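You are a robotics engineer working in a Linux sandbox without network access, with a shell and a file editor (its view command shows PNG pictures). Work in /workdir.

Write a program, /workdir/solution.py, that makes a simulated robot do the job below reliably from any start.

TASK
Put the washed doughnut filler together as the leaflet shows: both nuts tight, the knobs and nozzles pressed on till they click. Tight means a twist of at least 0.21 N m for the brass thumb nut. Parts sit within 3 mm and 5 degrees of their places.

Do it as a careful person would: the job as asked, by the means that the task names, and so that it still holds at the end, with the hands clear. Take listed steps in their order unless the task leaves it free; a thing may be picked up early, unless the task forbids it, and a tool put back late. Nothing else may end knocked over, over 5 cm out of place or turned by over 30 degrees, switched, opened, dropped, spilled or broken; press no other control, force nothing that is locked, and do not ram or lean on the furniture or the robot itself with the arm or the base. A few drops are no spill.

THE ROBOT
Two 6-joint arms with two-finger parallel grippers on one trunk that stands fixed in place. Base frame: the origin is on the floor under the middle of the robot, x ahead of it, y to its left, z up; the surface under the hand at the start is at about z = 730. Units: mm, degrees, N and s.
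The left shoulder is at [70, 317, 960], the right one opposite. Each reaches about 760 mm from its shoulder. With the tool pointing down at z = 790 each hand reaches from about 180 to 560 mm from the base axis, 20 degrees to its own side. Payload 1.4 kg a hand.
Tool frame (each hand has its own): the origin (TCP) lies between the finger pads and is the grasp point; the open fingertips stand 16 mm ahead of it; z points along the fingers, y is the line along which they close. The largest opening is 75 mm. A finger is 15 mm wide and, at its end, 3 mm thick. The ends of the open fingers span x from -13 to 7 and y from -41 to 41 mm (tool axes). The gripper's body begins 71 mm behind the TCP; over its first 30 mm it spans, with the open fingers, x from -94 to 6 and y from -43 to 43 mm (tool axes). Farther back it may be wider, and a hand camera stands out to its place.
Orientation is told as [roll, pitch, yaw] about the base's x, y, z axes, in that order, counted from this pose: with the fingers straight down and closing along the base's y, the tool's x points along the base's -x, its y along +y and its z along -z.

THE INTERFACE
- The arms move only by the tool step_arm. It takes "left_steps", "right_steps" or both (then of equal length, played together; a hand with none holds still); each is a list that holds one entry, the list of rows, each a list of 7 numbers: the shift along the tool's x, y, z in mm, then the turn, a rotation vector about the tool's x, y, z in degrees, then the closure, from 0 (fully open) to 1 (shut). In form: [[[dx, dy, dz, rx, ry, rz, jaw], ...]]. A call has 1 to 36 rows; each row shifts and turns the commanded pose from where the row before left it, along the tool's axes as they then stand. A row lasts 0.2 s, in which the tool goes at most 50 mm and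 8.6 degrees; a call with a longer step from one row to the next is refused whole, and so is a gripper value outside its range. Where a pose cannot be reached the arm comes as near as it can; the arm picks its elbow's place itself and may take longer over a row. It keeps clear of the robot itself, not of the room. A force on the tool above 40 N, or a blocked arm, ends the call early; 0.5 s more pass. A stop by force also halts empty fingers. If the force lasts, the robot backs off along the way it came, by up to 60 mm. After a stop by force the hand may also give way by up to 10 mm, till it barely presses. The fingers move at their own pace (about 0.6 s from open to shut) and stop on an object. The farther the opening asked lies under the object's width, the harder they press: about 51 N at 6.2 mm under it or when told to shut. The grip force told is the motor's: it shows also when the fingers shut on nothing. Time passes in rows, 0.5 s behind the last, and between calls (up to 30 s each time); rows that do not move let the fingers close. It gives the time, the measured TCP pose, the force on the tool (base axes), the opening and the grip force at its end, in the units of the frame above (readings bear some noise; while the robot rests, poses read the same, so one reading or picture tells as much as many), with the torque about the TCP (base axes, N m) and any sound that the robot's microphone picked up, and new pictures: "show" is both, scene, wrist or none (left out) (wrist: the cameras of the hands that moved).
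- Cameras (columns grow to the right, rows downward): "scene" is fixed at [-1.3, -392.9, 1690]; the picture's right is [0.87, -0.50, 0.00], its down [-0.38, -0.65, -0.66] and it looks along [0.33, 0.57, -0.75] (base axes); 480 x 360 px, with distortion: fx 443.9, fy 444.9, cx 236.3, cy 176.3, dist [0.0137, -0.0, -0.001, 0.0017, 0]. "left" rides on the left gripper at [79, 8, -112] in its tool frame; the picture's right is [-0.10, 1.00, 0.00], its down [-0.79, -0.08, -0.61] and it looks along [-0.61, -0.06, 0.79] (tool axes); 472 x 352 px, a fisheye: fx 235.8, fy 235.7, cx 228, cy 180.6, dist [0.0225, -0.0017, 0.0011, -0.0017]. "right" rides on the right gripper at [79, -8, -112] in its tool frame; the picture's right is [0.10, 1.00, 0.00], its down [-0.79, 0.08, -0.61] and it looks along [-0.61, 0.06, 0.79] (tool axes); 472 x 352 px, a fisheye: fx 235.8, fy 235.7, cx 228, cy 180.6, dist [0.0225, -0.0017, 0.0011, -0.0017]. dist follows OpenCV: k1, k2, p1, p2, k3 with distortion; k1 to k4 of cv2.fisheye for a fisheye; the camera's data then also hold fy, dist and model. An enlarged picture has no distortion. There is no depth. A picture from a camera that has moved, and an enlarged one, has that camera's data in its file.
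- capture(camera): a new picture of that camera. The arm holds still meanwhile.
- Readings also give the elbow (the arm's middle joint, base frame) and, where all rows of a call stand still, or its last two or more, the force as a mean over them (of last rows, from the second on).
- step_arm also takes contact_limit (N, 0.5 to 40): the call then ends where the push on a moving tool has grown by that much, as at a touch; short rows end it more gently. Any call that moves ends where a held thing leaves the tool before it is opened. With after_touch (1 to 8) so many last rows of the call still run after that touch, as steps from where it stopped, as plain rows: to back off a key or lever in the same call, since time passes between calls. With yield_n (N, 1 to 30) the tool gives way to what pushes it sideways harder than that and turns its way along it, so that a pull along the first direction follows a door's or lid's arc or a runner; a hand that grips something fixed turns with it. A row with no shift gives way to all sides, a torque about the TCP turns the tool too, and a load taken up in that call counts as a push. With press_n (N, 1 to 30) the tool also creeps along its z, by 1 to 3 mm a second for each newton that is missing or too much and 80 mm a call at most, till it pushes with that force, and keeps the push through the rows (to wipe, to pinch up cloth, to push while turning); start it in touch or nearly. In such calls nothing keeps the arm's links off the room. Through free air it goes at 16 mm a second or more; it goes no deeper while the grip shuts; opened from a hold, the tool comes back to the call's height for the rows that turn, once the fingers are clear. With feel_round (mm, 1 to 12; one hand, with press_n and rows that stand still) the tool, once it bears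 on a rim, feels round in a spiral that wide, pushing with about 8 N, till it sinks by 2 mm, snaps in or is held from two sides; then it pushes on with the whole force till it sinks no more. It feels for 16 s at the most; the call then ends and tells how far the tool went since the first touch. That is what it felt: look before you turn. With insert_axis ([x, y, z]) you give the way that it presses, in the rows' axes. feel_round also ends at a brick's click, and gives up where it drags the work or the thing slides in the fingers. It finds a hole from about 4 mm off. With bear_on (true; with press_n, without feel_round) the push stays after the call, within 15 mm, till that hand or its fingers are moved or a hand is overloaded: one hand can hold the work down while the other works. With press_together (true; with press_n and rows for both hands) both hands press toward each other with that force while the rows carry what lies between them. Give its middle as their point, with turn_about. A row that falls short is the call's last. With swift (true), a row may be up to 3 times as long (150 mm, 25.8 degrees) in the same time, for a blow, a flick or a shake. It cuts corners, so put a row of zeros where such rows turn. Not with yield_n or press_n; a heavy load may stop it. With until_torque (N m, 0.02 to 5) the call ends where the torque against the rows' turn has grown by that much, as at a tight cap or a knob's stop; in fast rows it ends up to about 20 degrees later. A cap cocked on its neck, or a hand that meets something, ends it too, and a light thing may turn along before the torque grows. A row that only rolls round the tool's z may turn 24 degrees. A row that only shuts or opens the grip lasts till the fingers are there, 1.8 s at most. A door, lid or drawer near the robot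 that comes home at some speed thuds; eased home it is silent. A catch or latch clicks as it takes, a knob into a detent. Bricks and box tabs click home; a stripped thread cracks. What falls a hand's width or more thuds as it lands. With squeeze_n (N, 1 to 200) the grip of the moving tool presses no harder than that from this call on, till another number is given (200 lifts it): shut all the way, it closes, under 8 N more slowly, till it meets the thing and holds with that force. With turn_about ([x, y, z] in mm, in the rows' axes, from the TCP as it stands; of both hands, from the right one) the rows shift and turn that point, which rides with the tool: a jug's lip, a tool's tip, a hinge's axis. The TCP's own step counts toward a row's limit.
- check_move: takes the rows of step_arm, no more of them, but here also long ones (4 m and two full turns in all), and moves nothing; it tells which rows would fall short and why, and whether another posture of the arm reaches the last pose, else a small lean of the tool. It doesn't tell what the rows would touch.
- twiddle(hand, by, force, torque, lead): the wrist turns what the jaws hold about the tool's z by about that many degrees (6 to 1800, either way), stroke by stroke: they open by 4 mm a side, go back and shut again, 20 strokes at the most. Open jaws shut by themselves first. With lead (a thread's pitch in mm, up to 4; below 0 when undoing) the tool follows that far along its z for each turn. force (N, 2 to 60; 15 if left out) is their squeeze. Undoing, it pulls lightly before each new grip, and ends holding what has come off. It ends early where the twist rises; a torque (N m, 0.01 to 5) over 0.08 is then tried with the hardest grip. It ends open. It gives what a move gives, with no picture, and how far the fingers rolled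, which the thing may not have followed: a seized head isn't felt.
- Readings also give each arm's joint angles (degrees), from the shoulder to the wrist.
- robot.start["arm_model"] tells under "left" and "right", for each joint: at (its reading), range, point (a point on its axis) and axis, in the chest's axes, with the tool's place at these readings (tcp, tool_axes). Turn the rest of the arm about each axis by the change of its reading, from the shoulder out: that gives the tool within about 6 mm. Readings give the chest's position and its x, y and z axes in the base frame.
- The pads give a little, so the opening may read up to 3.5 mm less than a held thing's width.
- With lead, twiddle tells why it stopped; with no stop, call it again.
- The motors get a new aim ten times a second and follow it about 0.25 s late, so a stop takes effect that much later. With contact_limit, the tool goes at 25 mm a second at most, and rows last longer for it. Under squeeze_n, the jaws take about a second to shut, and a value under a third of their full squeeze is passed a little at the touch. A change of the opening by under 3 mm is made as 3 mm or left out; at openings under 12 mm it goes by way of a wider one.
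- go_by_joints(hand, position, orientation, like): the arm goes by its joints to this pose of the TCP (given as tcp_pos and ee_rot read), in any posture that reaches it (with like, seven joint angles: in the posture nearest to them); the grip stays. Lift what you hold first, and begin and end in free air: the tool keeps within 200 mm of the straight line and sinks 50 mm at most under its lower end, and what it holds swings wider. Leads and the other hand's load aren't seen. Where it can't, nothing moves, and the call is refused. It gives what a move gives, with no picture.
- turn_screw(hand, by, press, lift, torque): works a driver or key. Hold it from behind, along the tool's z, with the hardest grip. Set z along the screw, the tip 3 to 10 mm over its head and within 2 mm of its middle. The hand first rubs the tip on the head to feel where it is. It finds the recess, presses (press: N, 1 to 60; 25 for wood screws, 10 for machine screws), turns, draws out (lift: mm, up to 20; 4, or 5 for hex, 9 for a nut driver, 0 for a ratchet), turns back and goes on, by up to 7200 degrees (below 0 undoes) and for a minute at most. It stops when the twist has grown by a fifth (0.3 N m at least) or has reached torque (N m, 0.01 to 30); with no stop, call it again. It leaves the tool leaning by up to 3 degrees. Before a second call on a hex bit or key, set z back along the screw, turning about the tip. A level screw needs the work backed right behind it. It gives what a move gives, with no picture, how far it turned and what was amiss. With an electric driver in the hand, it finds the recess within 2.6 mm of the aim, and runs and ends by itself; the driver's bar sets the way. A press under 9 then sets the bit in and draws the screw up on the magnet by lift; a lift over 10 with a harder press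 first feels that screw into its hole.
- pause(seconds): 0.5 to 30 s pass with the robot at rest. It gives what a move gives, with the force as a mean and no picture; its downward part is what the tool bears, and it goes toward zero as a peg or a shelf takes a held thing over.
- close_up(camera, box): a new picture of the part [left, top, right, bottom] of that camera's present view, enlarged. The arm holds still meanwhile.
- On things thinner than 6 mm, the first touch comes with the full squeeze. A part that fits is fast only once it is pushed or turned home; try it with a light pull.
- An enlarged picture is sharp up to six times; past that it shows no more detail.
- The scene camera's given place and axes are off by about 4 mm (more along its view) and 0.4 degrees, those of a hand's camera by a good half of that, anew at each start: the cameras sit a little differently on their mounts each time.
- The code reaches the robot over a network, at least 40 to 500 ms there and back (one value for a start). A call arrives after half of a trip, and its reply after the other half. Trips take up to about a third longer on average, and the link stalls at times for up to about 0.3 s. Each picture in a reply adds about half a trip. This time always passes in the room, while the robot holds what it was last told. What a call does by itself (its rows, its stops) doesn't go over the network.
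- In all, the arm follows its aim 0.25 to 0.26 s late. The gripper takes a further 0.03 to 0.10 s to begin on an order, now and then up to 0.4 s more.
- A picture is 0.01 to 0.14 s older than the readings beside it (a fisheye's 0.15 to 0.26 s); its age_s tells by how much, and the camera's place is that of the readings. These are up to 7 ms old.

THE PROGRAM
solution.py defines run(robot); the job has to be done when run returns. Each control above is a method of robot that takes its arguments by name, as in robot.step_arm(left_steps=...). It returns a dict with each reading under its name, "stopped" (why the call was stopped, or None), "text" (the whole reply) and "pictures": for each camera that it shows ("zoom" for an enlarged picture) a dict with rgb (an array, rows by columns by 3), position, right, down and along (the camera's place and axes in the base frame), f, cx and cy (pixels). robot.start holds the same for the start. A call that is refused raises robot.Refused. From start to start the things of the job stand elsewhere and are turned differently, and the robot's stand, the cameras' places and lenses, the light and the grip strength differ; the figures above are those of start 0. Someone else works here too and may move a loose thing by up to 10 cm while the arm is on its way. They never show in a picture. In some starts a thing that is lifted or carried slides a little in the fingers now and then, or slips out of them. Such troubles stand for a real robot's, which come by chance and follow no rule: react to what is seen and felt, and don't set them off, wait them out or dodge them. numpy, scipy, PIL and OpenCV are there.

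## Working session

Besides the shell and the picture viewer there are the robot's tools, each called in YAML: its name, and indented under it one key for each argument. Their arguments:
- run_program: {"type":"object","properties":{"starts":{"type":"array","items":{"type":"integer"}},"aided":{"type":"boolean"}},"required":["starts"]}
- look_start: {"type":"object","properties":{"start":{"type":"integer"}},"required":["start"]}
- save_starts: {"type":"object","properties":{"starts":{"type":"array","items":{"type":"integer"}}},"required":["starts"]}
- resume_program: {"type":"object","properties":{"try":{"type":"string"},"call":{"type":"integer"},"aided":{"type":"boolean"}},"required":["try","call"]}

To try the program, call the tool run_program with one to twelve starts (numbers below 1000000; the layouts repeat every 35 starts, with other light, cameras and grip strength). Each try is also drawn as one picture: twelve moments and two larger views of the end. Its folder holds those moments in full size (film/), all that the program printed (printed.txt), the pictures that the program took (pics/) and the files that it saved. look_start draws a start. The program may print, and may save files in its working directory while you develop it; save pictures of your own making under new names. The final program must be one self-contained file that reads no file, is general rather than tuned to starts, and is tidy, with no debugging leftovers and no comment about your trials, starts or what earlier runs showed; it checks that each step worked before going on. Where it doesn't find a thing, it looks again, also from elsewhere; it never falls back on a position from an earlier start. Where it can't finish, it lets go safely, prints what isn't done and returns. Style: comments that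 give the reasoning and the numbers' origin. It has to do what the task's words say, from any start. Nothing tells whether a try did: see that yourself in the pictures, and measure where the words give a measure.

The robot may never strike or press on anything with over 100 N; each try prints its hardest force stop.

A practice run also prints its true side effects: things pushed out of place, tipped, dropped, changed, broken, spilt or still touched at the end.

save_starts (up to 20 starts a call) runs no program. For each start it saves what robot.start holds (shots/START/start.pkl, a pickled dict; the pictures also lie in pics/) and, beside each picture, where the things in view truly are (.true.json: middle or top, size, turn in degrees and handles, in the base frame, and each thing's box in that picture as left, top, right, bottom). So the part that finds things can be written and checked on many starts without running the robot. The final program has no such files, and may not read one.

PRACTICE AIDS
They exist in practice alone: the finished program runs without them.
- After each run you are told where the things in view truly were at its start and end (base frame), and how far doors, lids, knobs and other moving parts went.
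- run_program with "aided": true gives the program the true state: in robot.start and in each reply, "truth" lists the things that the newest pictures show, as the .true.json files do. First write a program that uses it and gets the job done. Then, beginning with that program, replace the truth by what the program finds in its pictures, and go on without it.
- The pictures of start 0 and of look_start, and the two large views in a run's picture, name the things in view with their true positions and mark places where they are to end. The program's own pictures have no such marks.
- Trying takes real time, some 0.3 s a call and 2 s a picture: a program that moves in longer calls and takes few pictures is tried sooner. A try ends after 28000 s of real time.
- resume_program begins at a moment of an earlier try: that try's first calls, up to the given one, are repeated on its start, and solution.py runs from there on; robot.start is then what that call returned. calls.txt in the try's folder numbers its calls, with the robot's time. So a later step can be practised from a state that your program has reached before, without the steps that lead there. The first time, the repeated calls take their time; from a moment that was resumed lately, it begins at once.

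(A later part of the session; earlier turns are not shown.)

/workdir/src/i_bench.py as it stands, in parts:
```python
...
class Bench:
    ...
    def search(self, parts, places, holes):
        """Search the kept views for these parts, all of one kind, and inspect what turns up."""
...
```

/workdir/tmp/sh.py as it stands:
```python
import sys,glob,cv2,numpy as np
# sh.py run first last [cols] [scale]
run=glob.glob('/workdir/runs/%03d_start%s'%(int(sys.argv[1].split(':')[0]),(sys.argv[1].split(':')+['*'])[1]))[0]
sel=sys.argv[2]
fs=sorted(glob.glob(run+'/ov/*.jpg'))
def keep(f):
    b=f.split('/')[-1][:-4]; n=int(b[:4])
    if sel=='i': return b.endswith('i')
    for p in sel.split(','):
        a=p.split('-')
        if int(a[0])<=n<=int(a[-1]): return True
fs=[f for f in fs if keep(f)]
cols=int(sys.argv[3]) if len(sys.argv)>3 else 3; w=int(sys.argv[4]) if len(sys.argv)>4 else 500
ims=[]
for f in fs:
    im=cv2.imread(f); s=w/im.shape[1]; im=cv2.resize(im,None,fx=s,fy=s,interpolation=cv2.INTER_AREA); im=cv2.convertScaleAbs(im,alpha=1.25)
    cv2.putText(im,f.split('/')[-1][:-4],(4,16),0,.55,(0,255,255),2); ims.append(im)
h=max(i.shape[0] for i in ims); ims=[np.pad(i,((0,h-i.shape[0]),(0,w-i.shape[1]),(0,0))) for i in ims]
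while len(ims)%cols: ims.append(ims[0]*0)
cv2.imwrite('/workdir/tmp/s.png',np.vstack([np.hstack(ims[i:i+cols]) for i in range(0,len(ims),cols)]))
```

View /workdir/tmp/s.png

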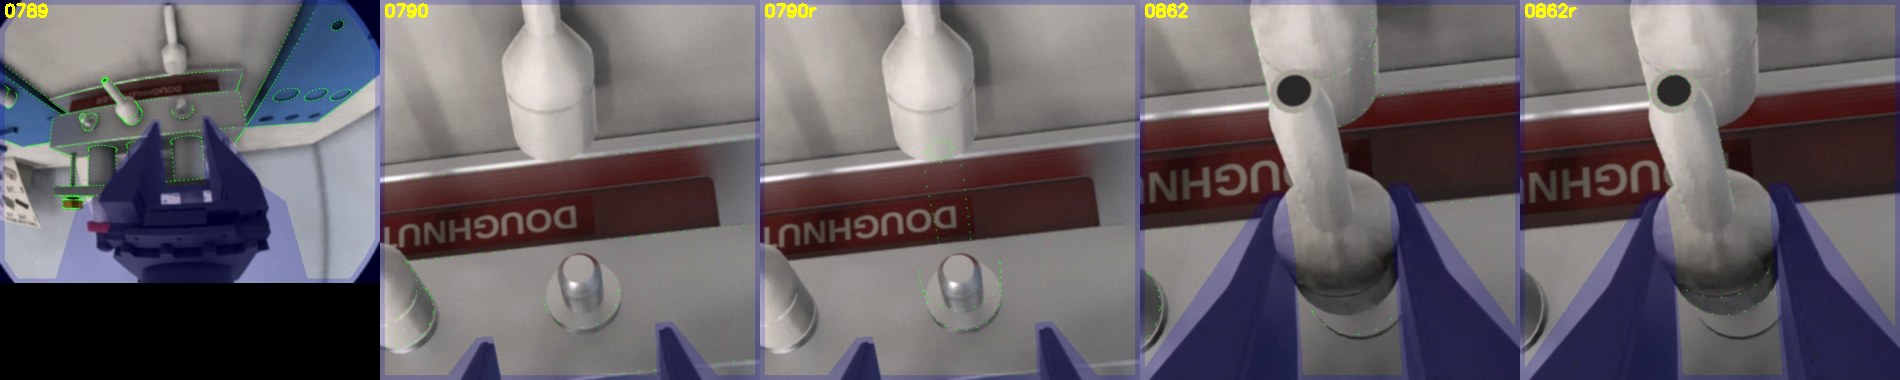

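```bash
cd /workdir; cat > tmp/t16.py <<'E'
import glob,re,collections,numpy as np,sys
def vec(s,i=0): return [float(v) for v in re.findall(r'\[(.*?)\]',s)[i].split()]
for f in sorted(glob.glob('/workdir/runs/%s/dev.log'%sys.argv[1])):
    kind=None; row=[]
    for l in open(f):
        if ' STEP ' in l: kind=l.split()[-1]
        if kind!='nozzle': continue
        if ' plan ' in l:
            g=re.findall(r'\((.*?)\|z (.*?)\|',l)[1]; row=[f.split('/')[3][:11],l.split()[0],'g',g[0],g[1]]; taps=0; sl=[]
        if ' inhand ' in l: ih=vec(l); room=l.split()[-1]
        if ' tap ' in l: taps+=1; tap=vec(l,2)
        if ' slide ' in l: sl.append(vec(l))
        if (' half on ' in l or 'MISHAP' in l) and row and taps:
            print(*row,'ih %.1f %.1f p%.1f'%(ih[0],ih[2],ih[4]),'room',room,'taps',taps,np.round(tap,1),'slide',np.round(sl[-1],1) if sl else '', '->',np.round(vec(l),1) if 'half' in l else 'FAIL'); row=[]
E
python tmp/t16.py '03[89]_*' | sed 's/  */ /g; s/_start/:/' | sort -k4,5 | cut -c1-150
```

```text
038:6 786 g 10.7,0.0,28.4 -0.95,0.00,-0.30 ih -0.5 -1.3 p-0.3 room 6.23 taps 1 [ 1.3 0.4 12.1] slide [0.6 1. 5.2] -> [1.1 0.2 7.2]
038:6 821 g 10.7,0.0,28.4 -0.95,0.00,-0.30 ih -0.8 -0.8 p0.0 room 7.43 taps 1 [ 0.9 -0.6 11.4] slide [ 1.2 -0.9 4.1] -> [0.1 0.2 5.1]
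038:6 855 g 10.7,0.0,28.4 -0.95,0.00,-0.30 ih 1.6 0.9 p-0.4 room 6.63 taps 1 [ 0.9 0.4 12.2] slide [1.3 0.9 4.9] -> [ 0.3 -0.4 6.2]
038:7 918 g 10.7,0.0,28.4 -0.95,0.00,-0.30 ih -1.3 0.3 p-1.2 room 6.82 taps 1 [ 0.1 1.2 10.7] slide [0.5 2.1 3.2] -> [-0.4 0.2 5.4]
039:11 720 g 10.7,0.0,28.4 -0.95,0.00,-0.30 ih -0.1 -0.5 p-0.4 room 6.57 taps 1 [ 0.8 0.2 10.5] slide [ 1.4 -0.4 3.5] -> [0.4 0.1 4.8]
039:11 832 g 10.7,0.0,28.4 -0.95,0.00,-0.30 ih -0.5 -0.2 p0.4 room 8.37 taps 1 [ 0.4 0. 11.3] slide [ 1.4 -0.3 4.4] -> [-0.2 -0.2 5.3]
039:16 814 g 10.7,0.0,28.4 -0.95,0.00,-0.30 ih 1.1 1.5 p0.1 room 8.61 taps 1 [ 0.7 0.5 11.6] slide [1.2 0.5 4.4] -> [1.7 0.6 7.3]
039:2 876 g 10.7,0.0,28.4 -0.95,0.00,-0.30 ih 0.3 1.3 p-0.3 room 8.51 taps 1 [ 0.1 0.2 11.8] slide [0.7 0.5 4.3] -> [ 0.6 -0.3 6.3]
038:5 737 g 10.8,0.0,30.9 -0.97,0.00,-0.26 ih 1.6 -2.9 p0.5 room 3.67 taps 1 [ 1.7 1. 12.7] slide [1.6 1.3 5.5] -> [ 1.1 -0.1 7.2]
038:5 793 g 10.8,0.0,30.9 -0.97,0.00,-0.26 ih 0.7 0.0 p-0.9 room 3.76 taps 1 [ 0.6 -0.5 11. ] slide [ 1.5 -0.3 3.8] -> [0.9 0.3 6. ]
038:5 849 g 10.8,0.0,30.9 -0.97,0.00,-0.26 ih 1.3 -1.3 p0.1 room 4.07 taps 1 [ 0.5 0.6 12.2] slide [1.6 1.6 4.1] -> [-0.2 -0.1 5.2]
038:9 714 g 10.8,0.0,30.9 -0.97,0.00,-0.26 ih 0.4 0.3 p0.1 room 5.32 taps 1 [ 0.7 0.8 12.2] slide [0.8 0.1 5.2] -> [ 0.1 -0. 6.5]
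038:9 751 g 10.8,0.0,30.9 -0.97,0.00,-0.26 ih -1.3 -0.3 p-0.9 room 4.65 taps 1 [ 0.4 -0.7 11.4] slide [-0.6 -0.6 4.5] -> [0.3 0.3 7. ]
038:9 787 g 10.8,0.0,30.9 -0.97,0.00,-0.26 ih 0.6 1.1 p-0.5 room 4.78 taps 1 [ 0.6 0.6 11.2] slide [1. 1.3 3.9] -> [-0.2 -0.4 5.3]
039:11 776 g 10.8,0.0,30.9 -0.97,0.00,-0.26 ih 0.1 -0.7 p-1.0 room 3.13 taps 1 [ 1.7 0.2 12.4] slide [ 1. -0.2 5.1] -> [-0.6 0.7 5.2]
039:12 700 g 10.8,0.0,30.9 -0.97,0.00,-0.26 ih 0.1 -1.6 p0.5 room 5.32 taps 1 [ 1.4 0.6 12.6] slide [-0.4 0.8 5.7] -> [0.8 0.2 8. ]
039:12 734 g 10.8,0.0,30.9 -0.97,0.00,-0.26 ih 1.4 0.1 p-0.5 room 3.46 taps 1 [ 1.6 -0.1 12.1] slide [ 1. -0.6 4.7] -> [1.7 0.8 7.3]
039:12 770 g 10.8,0.0,30.9 -0.97,0.00,-0.26 ih -1.6 -1.4 p0.3 room 6.74 taps 1 [ 0.7 1. 11.6] slide [1.1 1.9 3.6] -> [-0.2 -0.4 5.3]
039:14 668 g 10.8,0.0,30.9 -0.97,0.00,-0.26 ih -0.3 -2.4 p0.1 room 5.04 taps 1 [ 1.5 0.6 12.1] slide [0.1 0.8 5.4] -> [1.7 0.2 8.2]
039:14 724 g 10.8,0.0,30.9 -0.97,0.00,-0.26 ih 0.4 -0.6 p-0.7 room 4.03 taps 1 [ 1.3 0.5 11.5] slide [ 1.3 -0.4 4.3] -> [0.9 0.6 6.3]
039:14 783 g 10.8,0.0,30.9 -0.97,0.00,-0.26 ih -1.0 -1.2 p-0.8 room 4.84 taps 1 [ 0.7 0.2 12.1] slide [1.2 0.1 5.2] -> [ 0.3 -0.3 6.3]
039:16 852 g 10.8,0.0,30.9 -0.97,0.00,-0.26 ih 0.2 -1.1 p-0.3 room 4.10 taps 1 [ 1.1 -0.4 11.4] slide [ 0.4 -1. 4.2] -> [0.4 0.7 6.2]
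039:17 677 g 10.8,0.0,30.9 -0.97,0.00,-0.26 ih -0.4 0.3 p-0.4 room 5.33 taps 1 [ 0.6 0.1 11.6] slide [1.1 0.2 5.1] -> [-0.3 -0.1 5.6]
039:17 712 g 10.8,0.0,30.9 -0.97,0.00,-0.26 ih -0.0 -1.2 p-0.4 room 4.13 taps 1 [ 1.5 -0.8 11.9] slide [ 1.8 -1.4 4.5] -> [0.8 0.2 6.2]
039:17 750 g 10.8,0.0,30.9 -0.97,0.00,-0.26 ih 1.1 -1.7 p-0.8 room 2.23 taps 1 [ 1.1 0.3 11.3] slide [0.5 0.6 4.3] -> [ 0.4 -0.4 7. ]
039:2 930 g 10.8,0.0,30.9 -0.97,0.00,-0.26 ih 0.8 1.7 p-0.3 room 5.79 taps 1 [-0.5 -0.2 11.5] slide [ 0.2 -0.7 4.4] -> [0.4 0.2 6.1]
039:2 987 g 10.8,0.0,30.9 -0.97,0.00,-0.26 ih -0.2 0.8 p-0.3 room 5.75 taps 1 [ 0.8 0.4 11.6] slide [1. 1.5 4.4] -> [-0.4 -0.3 5.4]
038:0 815 g 11.0,0.0,30.5 -0.98,0.00,-0.22 ih 0.7 0.9 p-0.0 room 0.74 taps 1 [ 0.7 -0.7 11.8] slide [-0.2 -1.3 5.2] -> [-0.5 0.2 6.5]
038:7 955 g 11.0,0.0,30.5 -0.98,0.00,-0.22 ih -0.5 -0.5 p-0.8 room 0.37 taps 1 [ 0.8 1.4 11. ] slide [1.4 1.9 3.5] -> [1. 0.4 6.1]
038:7 989 g 11.0,0.0,30.5 -0.98,0.00,-0.22 ih 0.4 1.8 p-0.2 room 0.92 taps 1 [-0.2 0.6 10.9] slide [0.6 0.5 3.1] -> [0.4 0. 6.4]
039:39 737 g 11.0,0.0,30.5 -0.98,0.00,-0.22 ih 0.5 -1.3 p-0.8 room -0.66 taps 3 [ 1. 0.6 12.6] slide [0.1 1.8 5.4] -> [0.5 0.4 7.1]
038:0 757 g 11.0,0.0,33.5 -0.98,0.00,-0.22 ih 0.7 0.7 p0.0 room 3.54 taps 1 [ 0.2 -0.4 11.3] slide [0.1 0.3 4.5] -> [ 2. -0.1 8.1]
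038:0 873 g 11.0,0.0,33.5 -0.98,0.00,-0.22 ih 0.1 0.9 p0.4 room 4.96 taps 1 [-0.2 -0.4 11.4] slide [0.4 0.4 4.1] -> [-0. -0.1 6. ]
039:39 681 g 11.0,0.0,33.5 -0.98,0.00,-0.22 ih -0.5 -0.2 p-0.4 room 4.05 taps 1 [ 0.9 0.1 11.4] slide [-0.4 0.2 4.8] -> [1.2 0.1 7.3]
039:39 798 g 11.0,0.0,33.5 -0.98,0.00,-0.22 ih 0.5 0.3 p-0.1 room 3.65 taps 1 [ 1. -0.1 11.5] slide [ 0.5 -0.3 4.7] -> [ 0.1 -0.2 6.3]
039:8 726 g 11.0,0.0,33.5 -0.98,0.00,-0.22 ih -0.3 1.3 p0.2 room 4.81 taps 1 [-1.1 1. 11.1] slide [-0.5 2.5 3.1] -> [-0. -0.1 6.2]
039:13 824 g 4.5,0.0,-14.7 -0.79,0.00,-0.61 ih 4.4 -6.0 p2.2 room -1.09 taps 13 [ 0.7 -1.7 17.3] slide -> FAIL
038:1 742 g 8.5,0.0,-14.2 -0.79,0.00,-0.61 ih 0.8 -2.5 p2.7 room 5.32 taps 1 [-0.2 0.5 12.2] slide [0.7 0.8 5.2] -> [ 1. -0. 6.2]
038:1 800 g 8.5,0.0,-14.2 -0.79,0.00,-0.61 ih -0.5 -2.9 p0.4 room 2.89 taps 1 [ 0.3 0.3 12.3] slide [ 1.3 -0.1 5. ] -> [1.5 0.5 7.2]
038:1 857 g 8.5,0.0,-14.2 -0.79,0.00,-0.61 ih -0.3 -0.9 p0.9 room 4.92 taps 1 [ 0.4 0.1 11.8] slide [1.2 0.4 4.4] -> [2. 0. 8.2]
039:13 701 g 8.5,0.0,-14.2 -0.79,0.00,-0.61 ih 1.6 -2.3 p1.2 room 2.67 taps 1 [ 0.3 1. 11.8] slide [0.8 0.4 4.7] -> [1.5 0.4 8.1]
039:13 764 g 8.5,0.0,-14.2 -0.79,0.00,-0.61 ih -0.0 0.0 p-0.5 room 2.96 taps 1 [4. 1.2 4.9] slide [ 1.7 -0.5 -3.2] -> FAIL
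039:13 905 g 8.5,0.0,-14.2 -0.79,0.00,-0.61 ih 4.1 -4.9 p1.8 room 0.06 taps 1 [ 0.4 0. 12.9] slide [ 1.1 -0.8 4.8] -> [0.8 0.3 7. ]
039:16 898 g 8.5,0.0,-14.2 -0.79,0.00,-0.61 ih -0.2 -1.5 p1.3 room 4.30 taps 1 [ 0.6 1.2 12.8] slide [1.3 1.2 5.4] -> [1.2 0.2 7. ]
```

```bash
cd /workdir; grep -e refit -e " slide " runs/039_start13/dev.log | awk '$1>=774 && $1<=790 || $1>=833 && $1<=862' | cut -c1-5,20-170; python tmp/sh.py 039:13 776,778,835,837 4 470; python - <<'E'
import cv2,glob,numpy as np
fs=['/workdir/runs/039_start13/ov/%04dr.jpg'%n for n in (776,778,835,837)]
cv2.imwrite('/workdir/tmp/s.png',np.hstack([cv2.convertScaleAbs(cv2.resize(cv2.imread(f),(490,490)),alpha=1.1) for f in fs]))
E
```

```text
 776   refit nozzle(313.8,343.1,781.7|z -1.00,-0.02,-0.02|x -0.02,-0.00,1.00) [0.07 0.18 0.11 0.11 0.04]
 778   refit nozzle(317.8,342.2,779.2|z -1.00,-0.02,-0.00|x -0.00,-0.00,1.00) [0.08 0.06 0.08 0.06 0.07]
 783 slide 2 [ 3.26  0.74 -1.6 ] 1.37 [-2.10 0.10 -0.30]
 784 slide 2 [ 1.03  0.26 -1.88] 0.78 [-8.80 -0.20 4.60]
 785 slide 6 [ 1.72 -0.51 -3.2 ] 0.87 [-12.90 2.50 1.90]
 790   refit nozzle(343.5,342.7,782.8|z -1.00,-0.01,0.04|x 0.04,0.00,1.00) [0.03 0.05 0.08 0.06 0.02]
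 835   refit nozzle(300.8,341.5,780.8|z -1.00,-0.02,0.05|x 0.05,0.00,1.00) [0.28 0.47 0.44 0.29 0.42]
 837   refit nozzle(320.2,341.3,779.9|z -1.00,-0.02,-0.01|x -0.01,-0.00,1.00) [0.58 0.58 0.48 0.44 0.32]
 846   refit nozzle(320.6,341.5,779.4|z -1.00,-0.02,0.00|x 0.00,-0.01,1.00) [0.59 0.59 0.59 0.38 0.41]
 862   refit nozzle(322.3,340.6,780.3|z -1.00,-0.02,-0.00|x -0.00,-0.01,1.00) [0.59 0.59 0.60 0.41 0.36]
```

View /workdir/tmp/s.png

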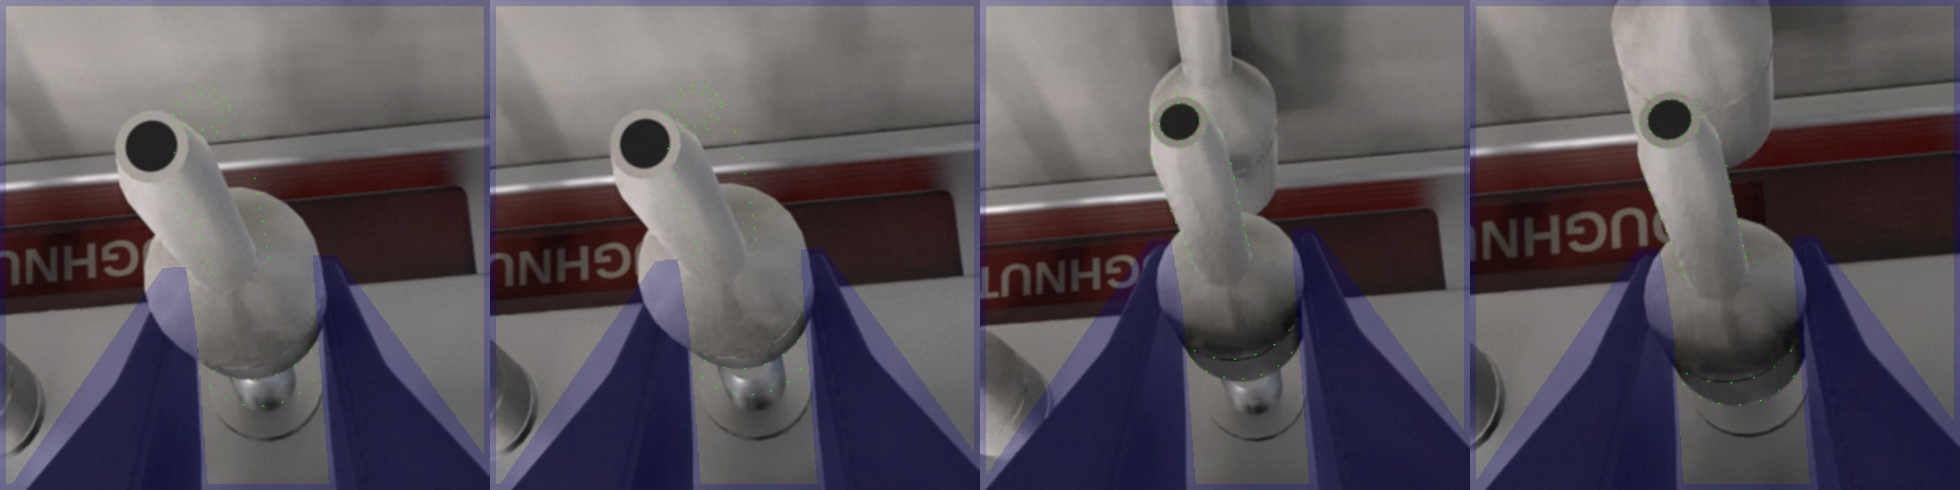

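```bash
cd /workdir; W=170 ./lg 039 45 174 186 | head -7; echo; W=150 ./lg 039 38 330 417 | grep -v -e refit -e Trace -e "^ *$" | head -24; echo; W=150 ./lg 039 2 195 262 | grep -v -e refit | grep -e plan -e tap -e inhand -e MISH -e slide| cut -c1-120 | sed -n '1,5p;15,22p'; echo;  W=150 ./lg 039 2 862 880 | head -12
```

```text
175 refit barrel(370,329,826|z 0,0,1.00) [0.41 0.42 0.40 0.42 0.38]
175 ends 0 0
175 placed [-0.98 -0.06 -0.64] 0.05
175 STEP 5 put on a barrel
175 plan left False 0.42 barrel(420,410,766|z 0,0.36,0.93) (-5,0,22|z 0.34,0,-0.94) (371,219,827|z 0,0,1.00)
179 refit barrel(420,411,765|z -0.01,0.34,0.94) [0.43 0.42 0.44 0.21 0.12]
179 pick barrel(420,411,765|z -0.01,0.34,0.94) (420,414,788|z 0.01,0,-1.00) [-0.26 0.39 -0.68 1.25 -0.61 0.29] 5.19

330 placed [ 0.81 0.5 -1.01] 0.71
330 STEP 8 put on a nut
330 plan right True 10.45 nut(540,119,743|z -0.09,1.00,0) (-8,0,-5|z 0.77,0,0.64) (349,122,743|z 0,1.00,0)
335 pick nut(539,126,742|z -0.10,1.00,0) (537,121,750|z 0.14,0.66,-0.74) [-1.11 6.9 -0.73 0.1 0.01 0.18] 0.43
339 gripped 26.80 28
345 inhand [-0.73 0.1 0.08 0. 10.89 0. ] -0.95
352 MISHAP the nut is not where it was
352 scan 76 4 0 0
357 call step_arm left hand out of reach, approached as far as the arm can: row 3 (row 3: the arm would meet the other arm; short by 3.0 mm and 4.0 de
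359 call step_arm left hand out of reach, approached as far as the arm can: row 2 (row 2: the arm would meet the other arm; short by 5.0 mm and 3.0 de
363 inspect nut [0.07 0.09 0.01 0.03] (349,127,738|z 0,0,1.00)
363 scan 711 12 0.06 0.06
364 call step_arm left hand out of reach, approached as far as the arm can: row 12 (row 12: the arm would meet the other arm; short by 8.0 mm and 7.0 
381 call step_arm left hand out of reach, approached as far as the arm can: row 17 (row 17: the arm would meet the other arm; short by 21.0 mm and 1.0
385 call step_arm left hand out of reach, approached as far as the arm can: row 13 (row 13: the arm would meet the other arm; short by 17.0 mm and 2.0
387 call step_arm left hand out of reach, approached as far as the arm can: row 2 (row 2: the arm would meet the other arm; short by 4.0 mm and 0.0 de
388 call step_arm left hand out of reach, approached as far as the arm can: row 1 (row 1: the arm would meet the other arm; short by 7.0 mm and 1.0 de
389 call step_arm left hand out of reach, approached as far as the arm can: row 1 (row 1: the arm would meet the other arm; short by 11.0 mm and 2.0 d
390 call step_arm left hand out of reach, approached as far as the arm can: row 1 (row 1: the arm would meet the other arm; short by 10.0 mm and 1.0 d
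390 MISHAP no nut is to be seen
390 scan 89 5 0 0
391 call step_arm left hand out of reach, approached as far as the arm can: row 1 (row 1: the arm would meet the other arm; short by 10.0 mm and 1.0 d
392 call step_arm left hand out of reach, approached as far as the arm can: row 1 (row 1: the arm would meet the other arm; short by 12.0 mm and 1.0 d
393 call step_arm left hand out of reach, approached as far as the arm can: row 1 (row 1: the arm would meet the other arm; short by 12.0 mm and 1.0 d

199 tap [2.4 0. 0. ] [ 0.38 -0.3 17.33] [ 0.72 0.1 16.27] [-0.80 -0.60 6.50]
204 tap [1.2 2.08 0. ] [ 0.44 1.52 17.38] [ 0.64 0.81 16.66] [3.20 1.60 8.80]
209 tap [-1.2 2.08 0. ] [-0.06 1.62 17.74] [-0.13 1.58 16.5 ] [3.20 0 6.80]
214 tap [-2.4 0. 0. ] [-0.5 0.89 17.26] [-0.69 0.08 15.99] [-4.50 -2.20 5.80]
219 tap [-1.2 -2.08 0. ] [-0.54 -1.43 17.77] [-1.22 -0.73 16.34] [2.30 -0.60 9.60]

864 refit knob(406,214,923|z 0,0,1.00) [0.44 0.44 0.46 0.46 0.45]
864 placed [ 0.29 -0.1 2.58] 0.19
864 STEP 21 put on a nozzle
864 plan left False 2.41 nozzle(440,54,750|z -0.98,0.21,0.01) (10,0,30|z -0.97,0,-0.26) (335,270,780|z -1.00,0.02,0)
868 refit nozzle(441,54,750|z -0.98,0.21,0.01) [0.47 0.50 0.18 0.48 0.18]
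868 pick nozzle(441,54,750|z -0.98,0.21,0.01) (411,61,761|z 0.24,-0.05,-0.97) [ 0.62 0.52 0.04 0.05 0.22 -0.19] 3.53
872 call step_arm {} STOP stopped in row 1 (left hand): the force on the tool passed its limit at 40 N (the readings are from after the stop); the com
874 call step_arm stops so far: 1, the hardest at 40 N F=[1, -0, 0.0] T=[0.03, -0.01, 0.03] w=6.5
875 call step_arm stops so far: 1, the hardest at 40 N F=[0.69, -0.46, 0.06] T=[0.01, 0, -0.04] w=22.6
876 call step_arm stops so far: 1, the hardest at 40 N F=[1, -0, -0.7] T=[0.04, 0.01, -0.02] w=22.6
876 MISHAP stopped in row 1 (left hand): the force on the tool passed its limit at 40 N (the readings are from after the stop); the commanded pose is 
876 plan left False 3.53 nozzle(441,54,750|z -0.98,0.21,0.01) (10,0,28|z -0.95,0,-0.30) (335,270,780|z -1.00,0.02,0)
```

```bash
cd /workdir; python - <<'E'
import glob,re,collections,numpy as np
R=collections.defaultdict(list)
for f in sorted(glob.glob('/workdir/runs/03[89]_start*/dev.log')):
    last=None
    for l in open(f):
        if ' refit ' in l: last=l
        if ' inhand ' in l:
            R[re.search(r'refit (\w+)',last).group(1)].append((max(float(v) for v in re.findall(r'\[(.*?)\]',last)[-1].split()),f.split('/')[3]+':'+l.split()[0]))
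for k,v in R.items():
    v.sort(); print(k,len(v),v[:4])
E
```

```text
ball 71 [(0.37, '038_start3:86'), (0.43, '038_start11:79'), (0.43, '038_start7:79'), (0.43, '039_start13:78')]
barrel 57 [(0.41, '038_start11:147'), (0.41, '039_start11:138'), (0.41, '039_start13:185'), (0.41, '039_start38:213')]
plate 17 [(0.45, '039_start16:221'), (0.46, '039_start11:239'), (0.51, '038_start9:250'), (0.51, '039_start12:211')]
nut 36 [(0.13, '039_start38:345'), (0.4, '039_start38:296'), (0.42, '039_start17:277'), (0.43, '039_start17:249')]
piston 60 [(0.27, '039_start38:146'), (0.28, '038_start9:118'), (0.3, '038_start5:571'), (0.31, '038_start1:576')]
bar 15 [(0.15, '038_start7:802'), (0.15, '039_start12:613'), (0.16, '038_start6:682'), (0.16, '038_start9:629')]
knob 45 [(0.41, '039_start2:853'), (0.46, '038_start0:694'), (0.46, '039_start12:639'), (0.47, '039_start2:808')]
nozzle 64 [(0.08, '039_start13:778'), (0.39, '039_start11:734'), (0.39, '039_start12:747'), (0.4, '038_start1:793')]
```

```bash
cd /workdir; grep -h "refit bar(" runs/039_start1[247]/dev.log runs/038_start7/dev.log | sed 's/(.*)//' | cut -c1-5,20-80; python - <<'E'
import cv2,glob,numpy as np
fs=['/workdir/runs/038_start7/ov/0802r.jpg','/workdir/runs/039_start12/ov/0613r.jpg','/workdir/runs/039_start38/ov/0335r.jpg','/workdir/runs/039_start38/ov/0345r.jpg']
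cv2.imwrite('/workdir/tmp/s.png',np.hstack([cv2.convertScaleAbs(cv2.resize(cv2.imread(f),(490,490)),alpha=1.1) for f in fs]))
E
```

```text
 600   refit bar [0.42 0.40 0.34 0.35 0.32]
 611   refit bar [0.12 0.09 0.07 0.10 0.15]
 613   refit bar [0.14 0.13 0.15 0.14 0.15]
 625   refit bar [0.35 0.35 0.35 0.33 0.35]
 574   refit bar [0.47 0.46 0.42 0.37 0.47]
 583   refit bar [0.21 0.17 0.20 0.20 0.16]
 585   refit bar [0.21 0.15 0.21 0.20 0.14]
 595   refit bar [0.30 0.29 0.31 0.28 0.30]
 583   refit bar [0.54 0.50 0.43 0.54 0.44]
 596   refit bar [0.10 0.13 0.15 0.14 0.10]
 598   refit bar [0.15 0.17 0.15 0.14 0.15]
 608   refit bar [0.31 0.31 0.29 0.28 0.31]
 790   refit bar [0.53 0.53 0.44 0.42 0.46]
 800   refit bar [0.14 0.13 0.13 0.08 0.13]
 802   refit bar [0.15 0.12 0.12 0.15 0.14]
 814   refit bar [0.25 0.25 0.24 0.23 0.24]
```

View /workdir/tmp/s.png

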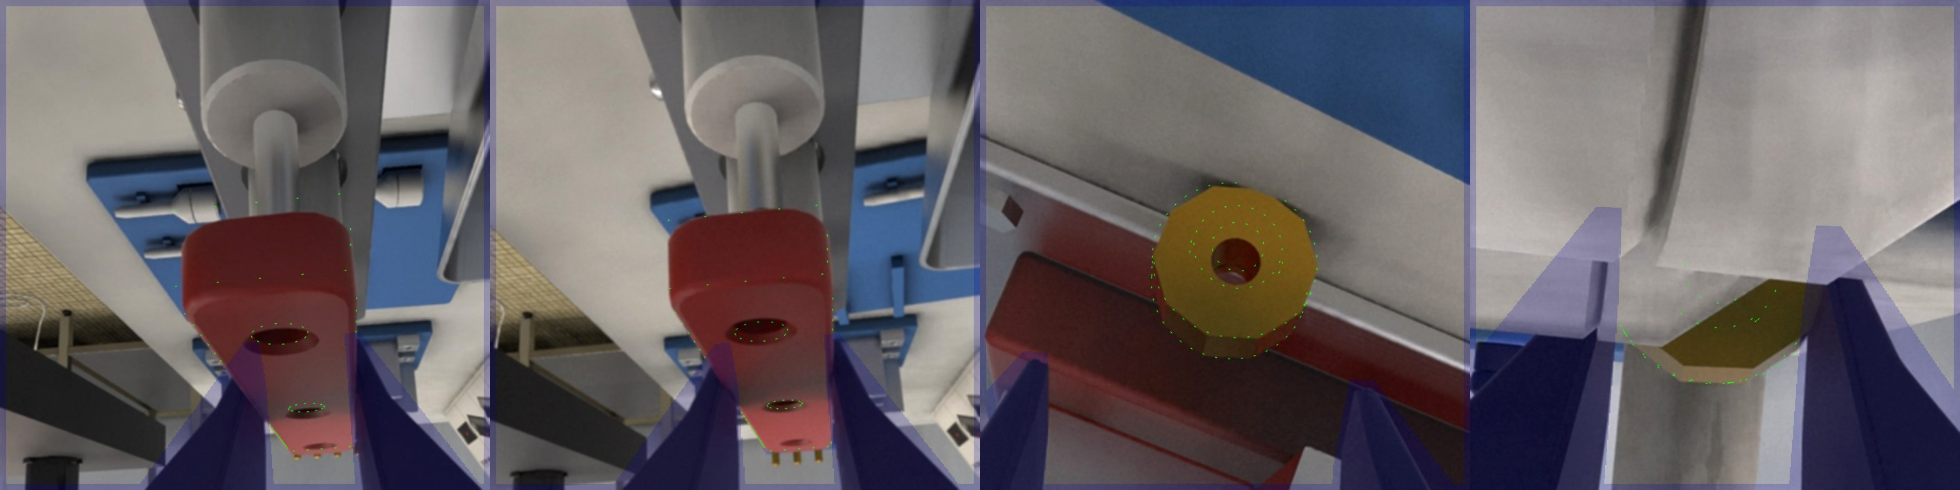

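```bash
cd /workdir; grep -h -e "inspect nut" runs/039_start38/dev.log | cut -c1-5,20-180; awk '$1==335 && /refit/' runs/039_start38/dev.log | cut -c20-;  python tmp/sh.py 039:38 $(grep "inspect nut" runs/039_start38/dev.log | awk '{printf "%s,",$1}' | sed 's/,$//'),362 5 380
```

```text
  45 inspect nut [0.54 0.07 0.07 0.34] (574.3,86.1,743.9|z 0.80,0.60,-0.01|x -0.01,-0.00,-1.00)
  48 inspect nut [0.34 0.08 0.08 0.05] (539.9,119.2,743.6|z -0.06,1.00,-0.00|x 0.00,-0.00,-1.00)
 363 inspect nut [0.07 0.09 0.01 0.03] (349.0,127.1,738.3|z 0.00,-0.00,1.00|x 1.00,-0.00,-0.00)
  refit nut(539.2,126.9,742.6|z -0.10,1.00,0.00|x 0.00,0.00,-1.00) [0.08 0.19 0.20 0.15 0.17]
```

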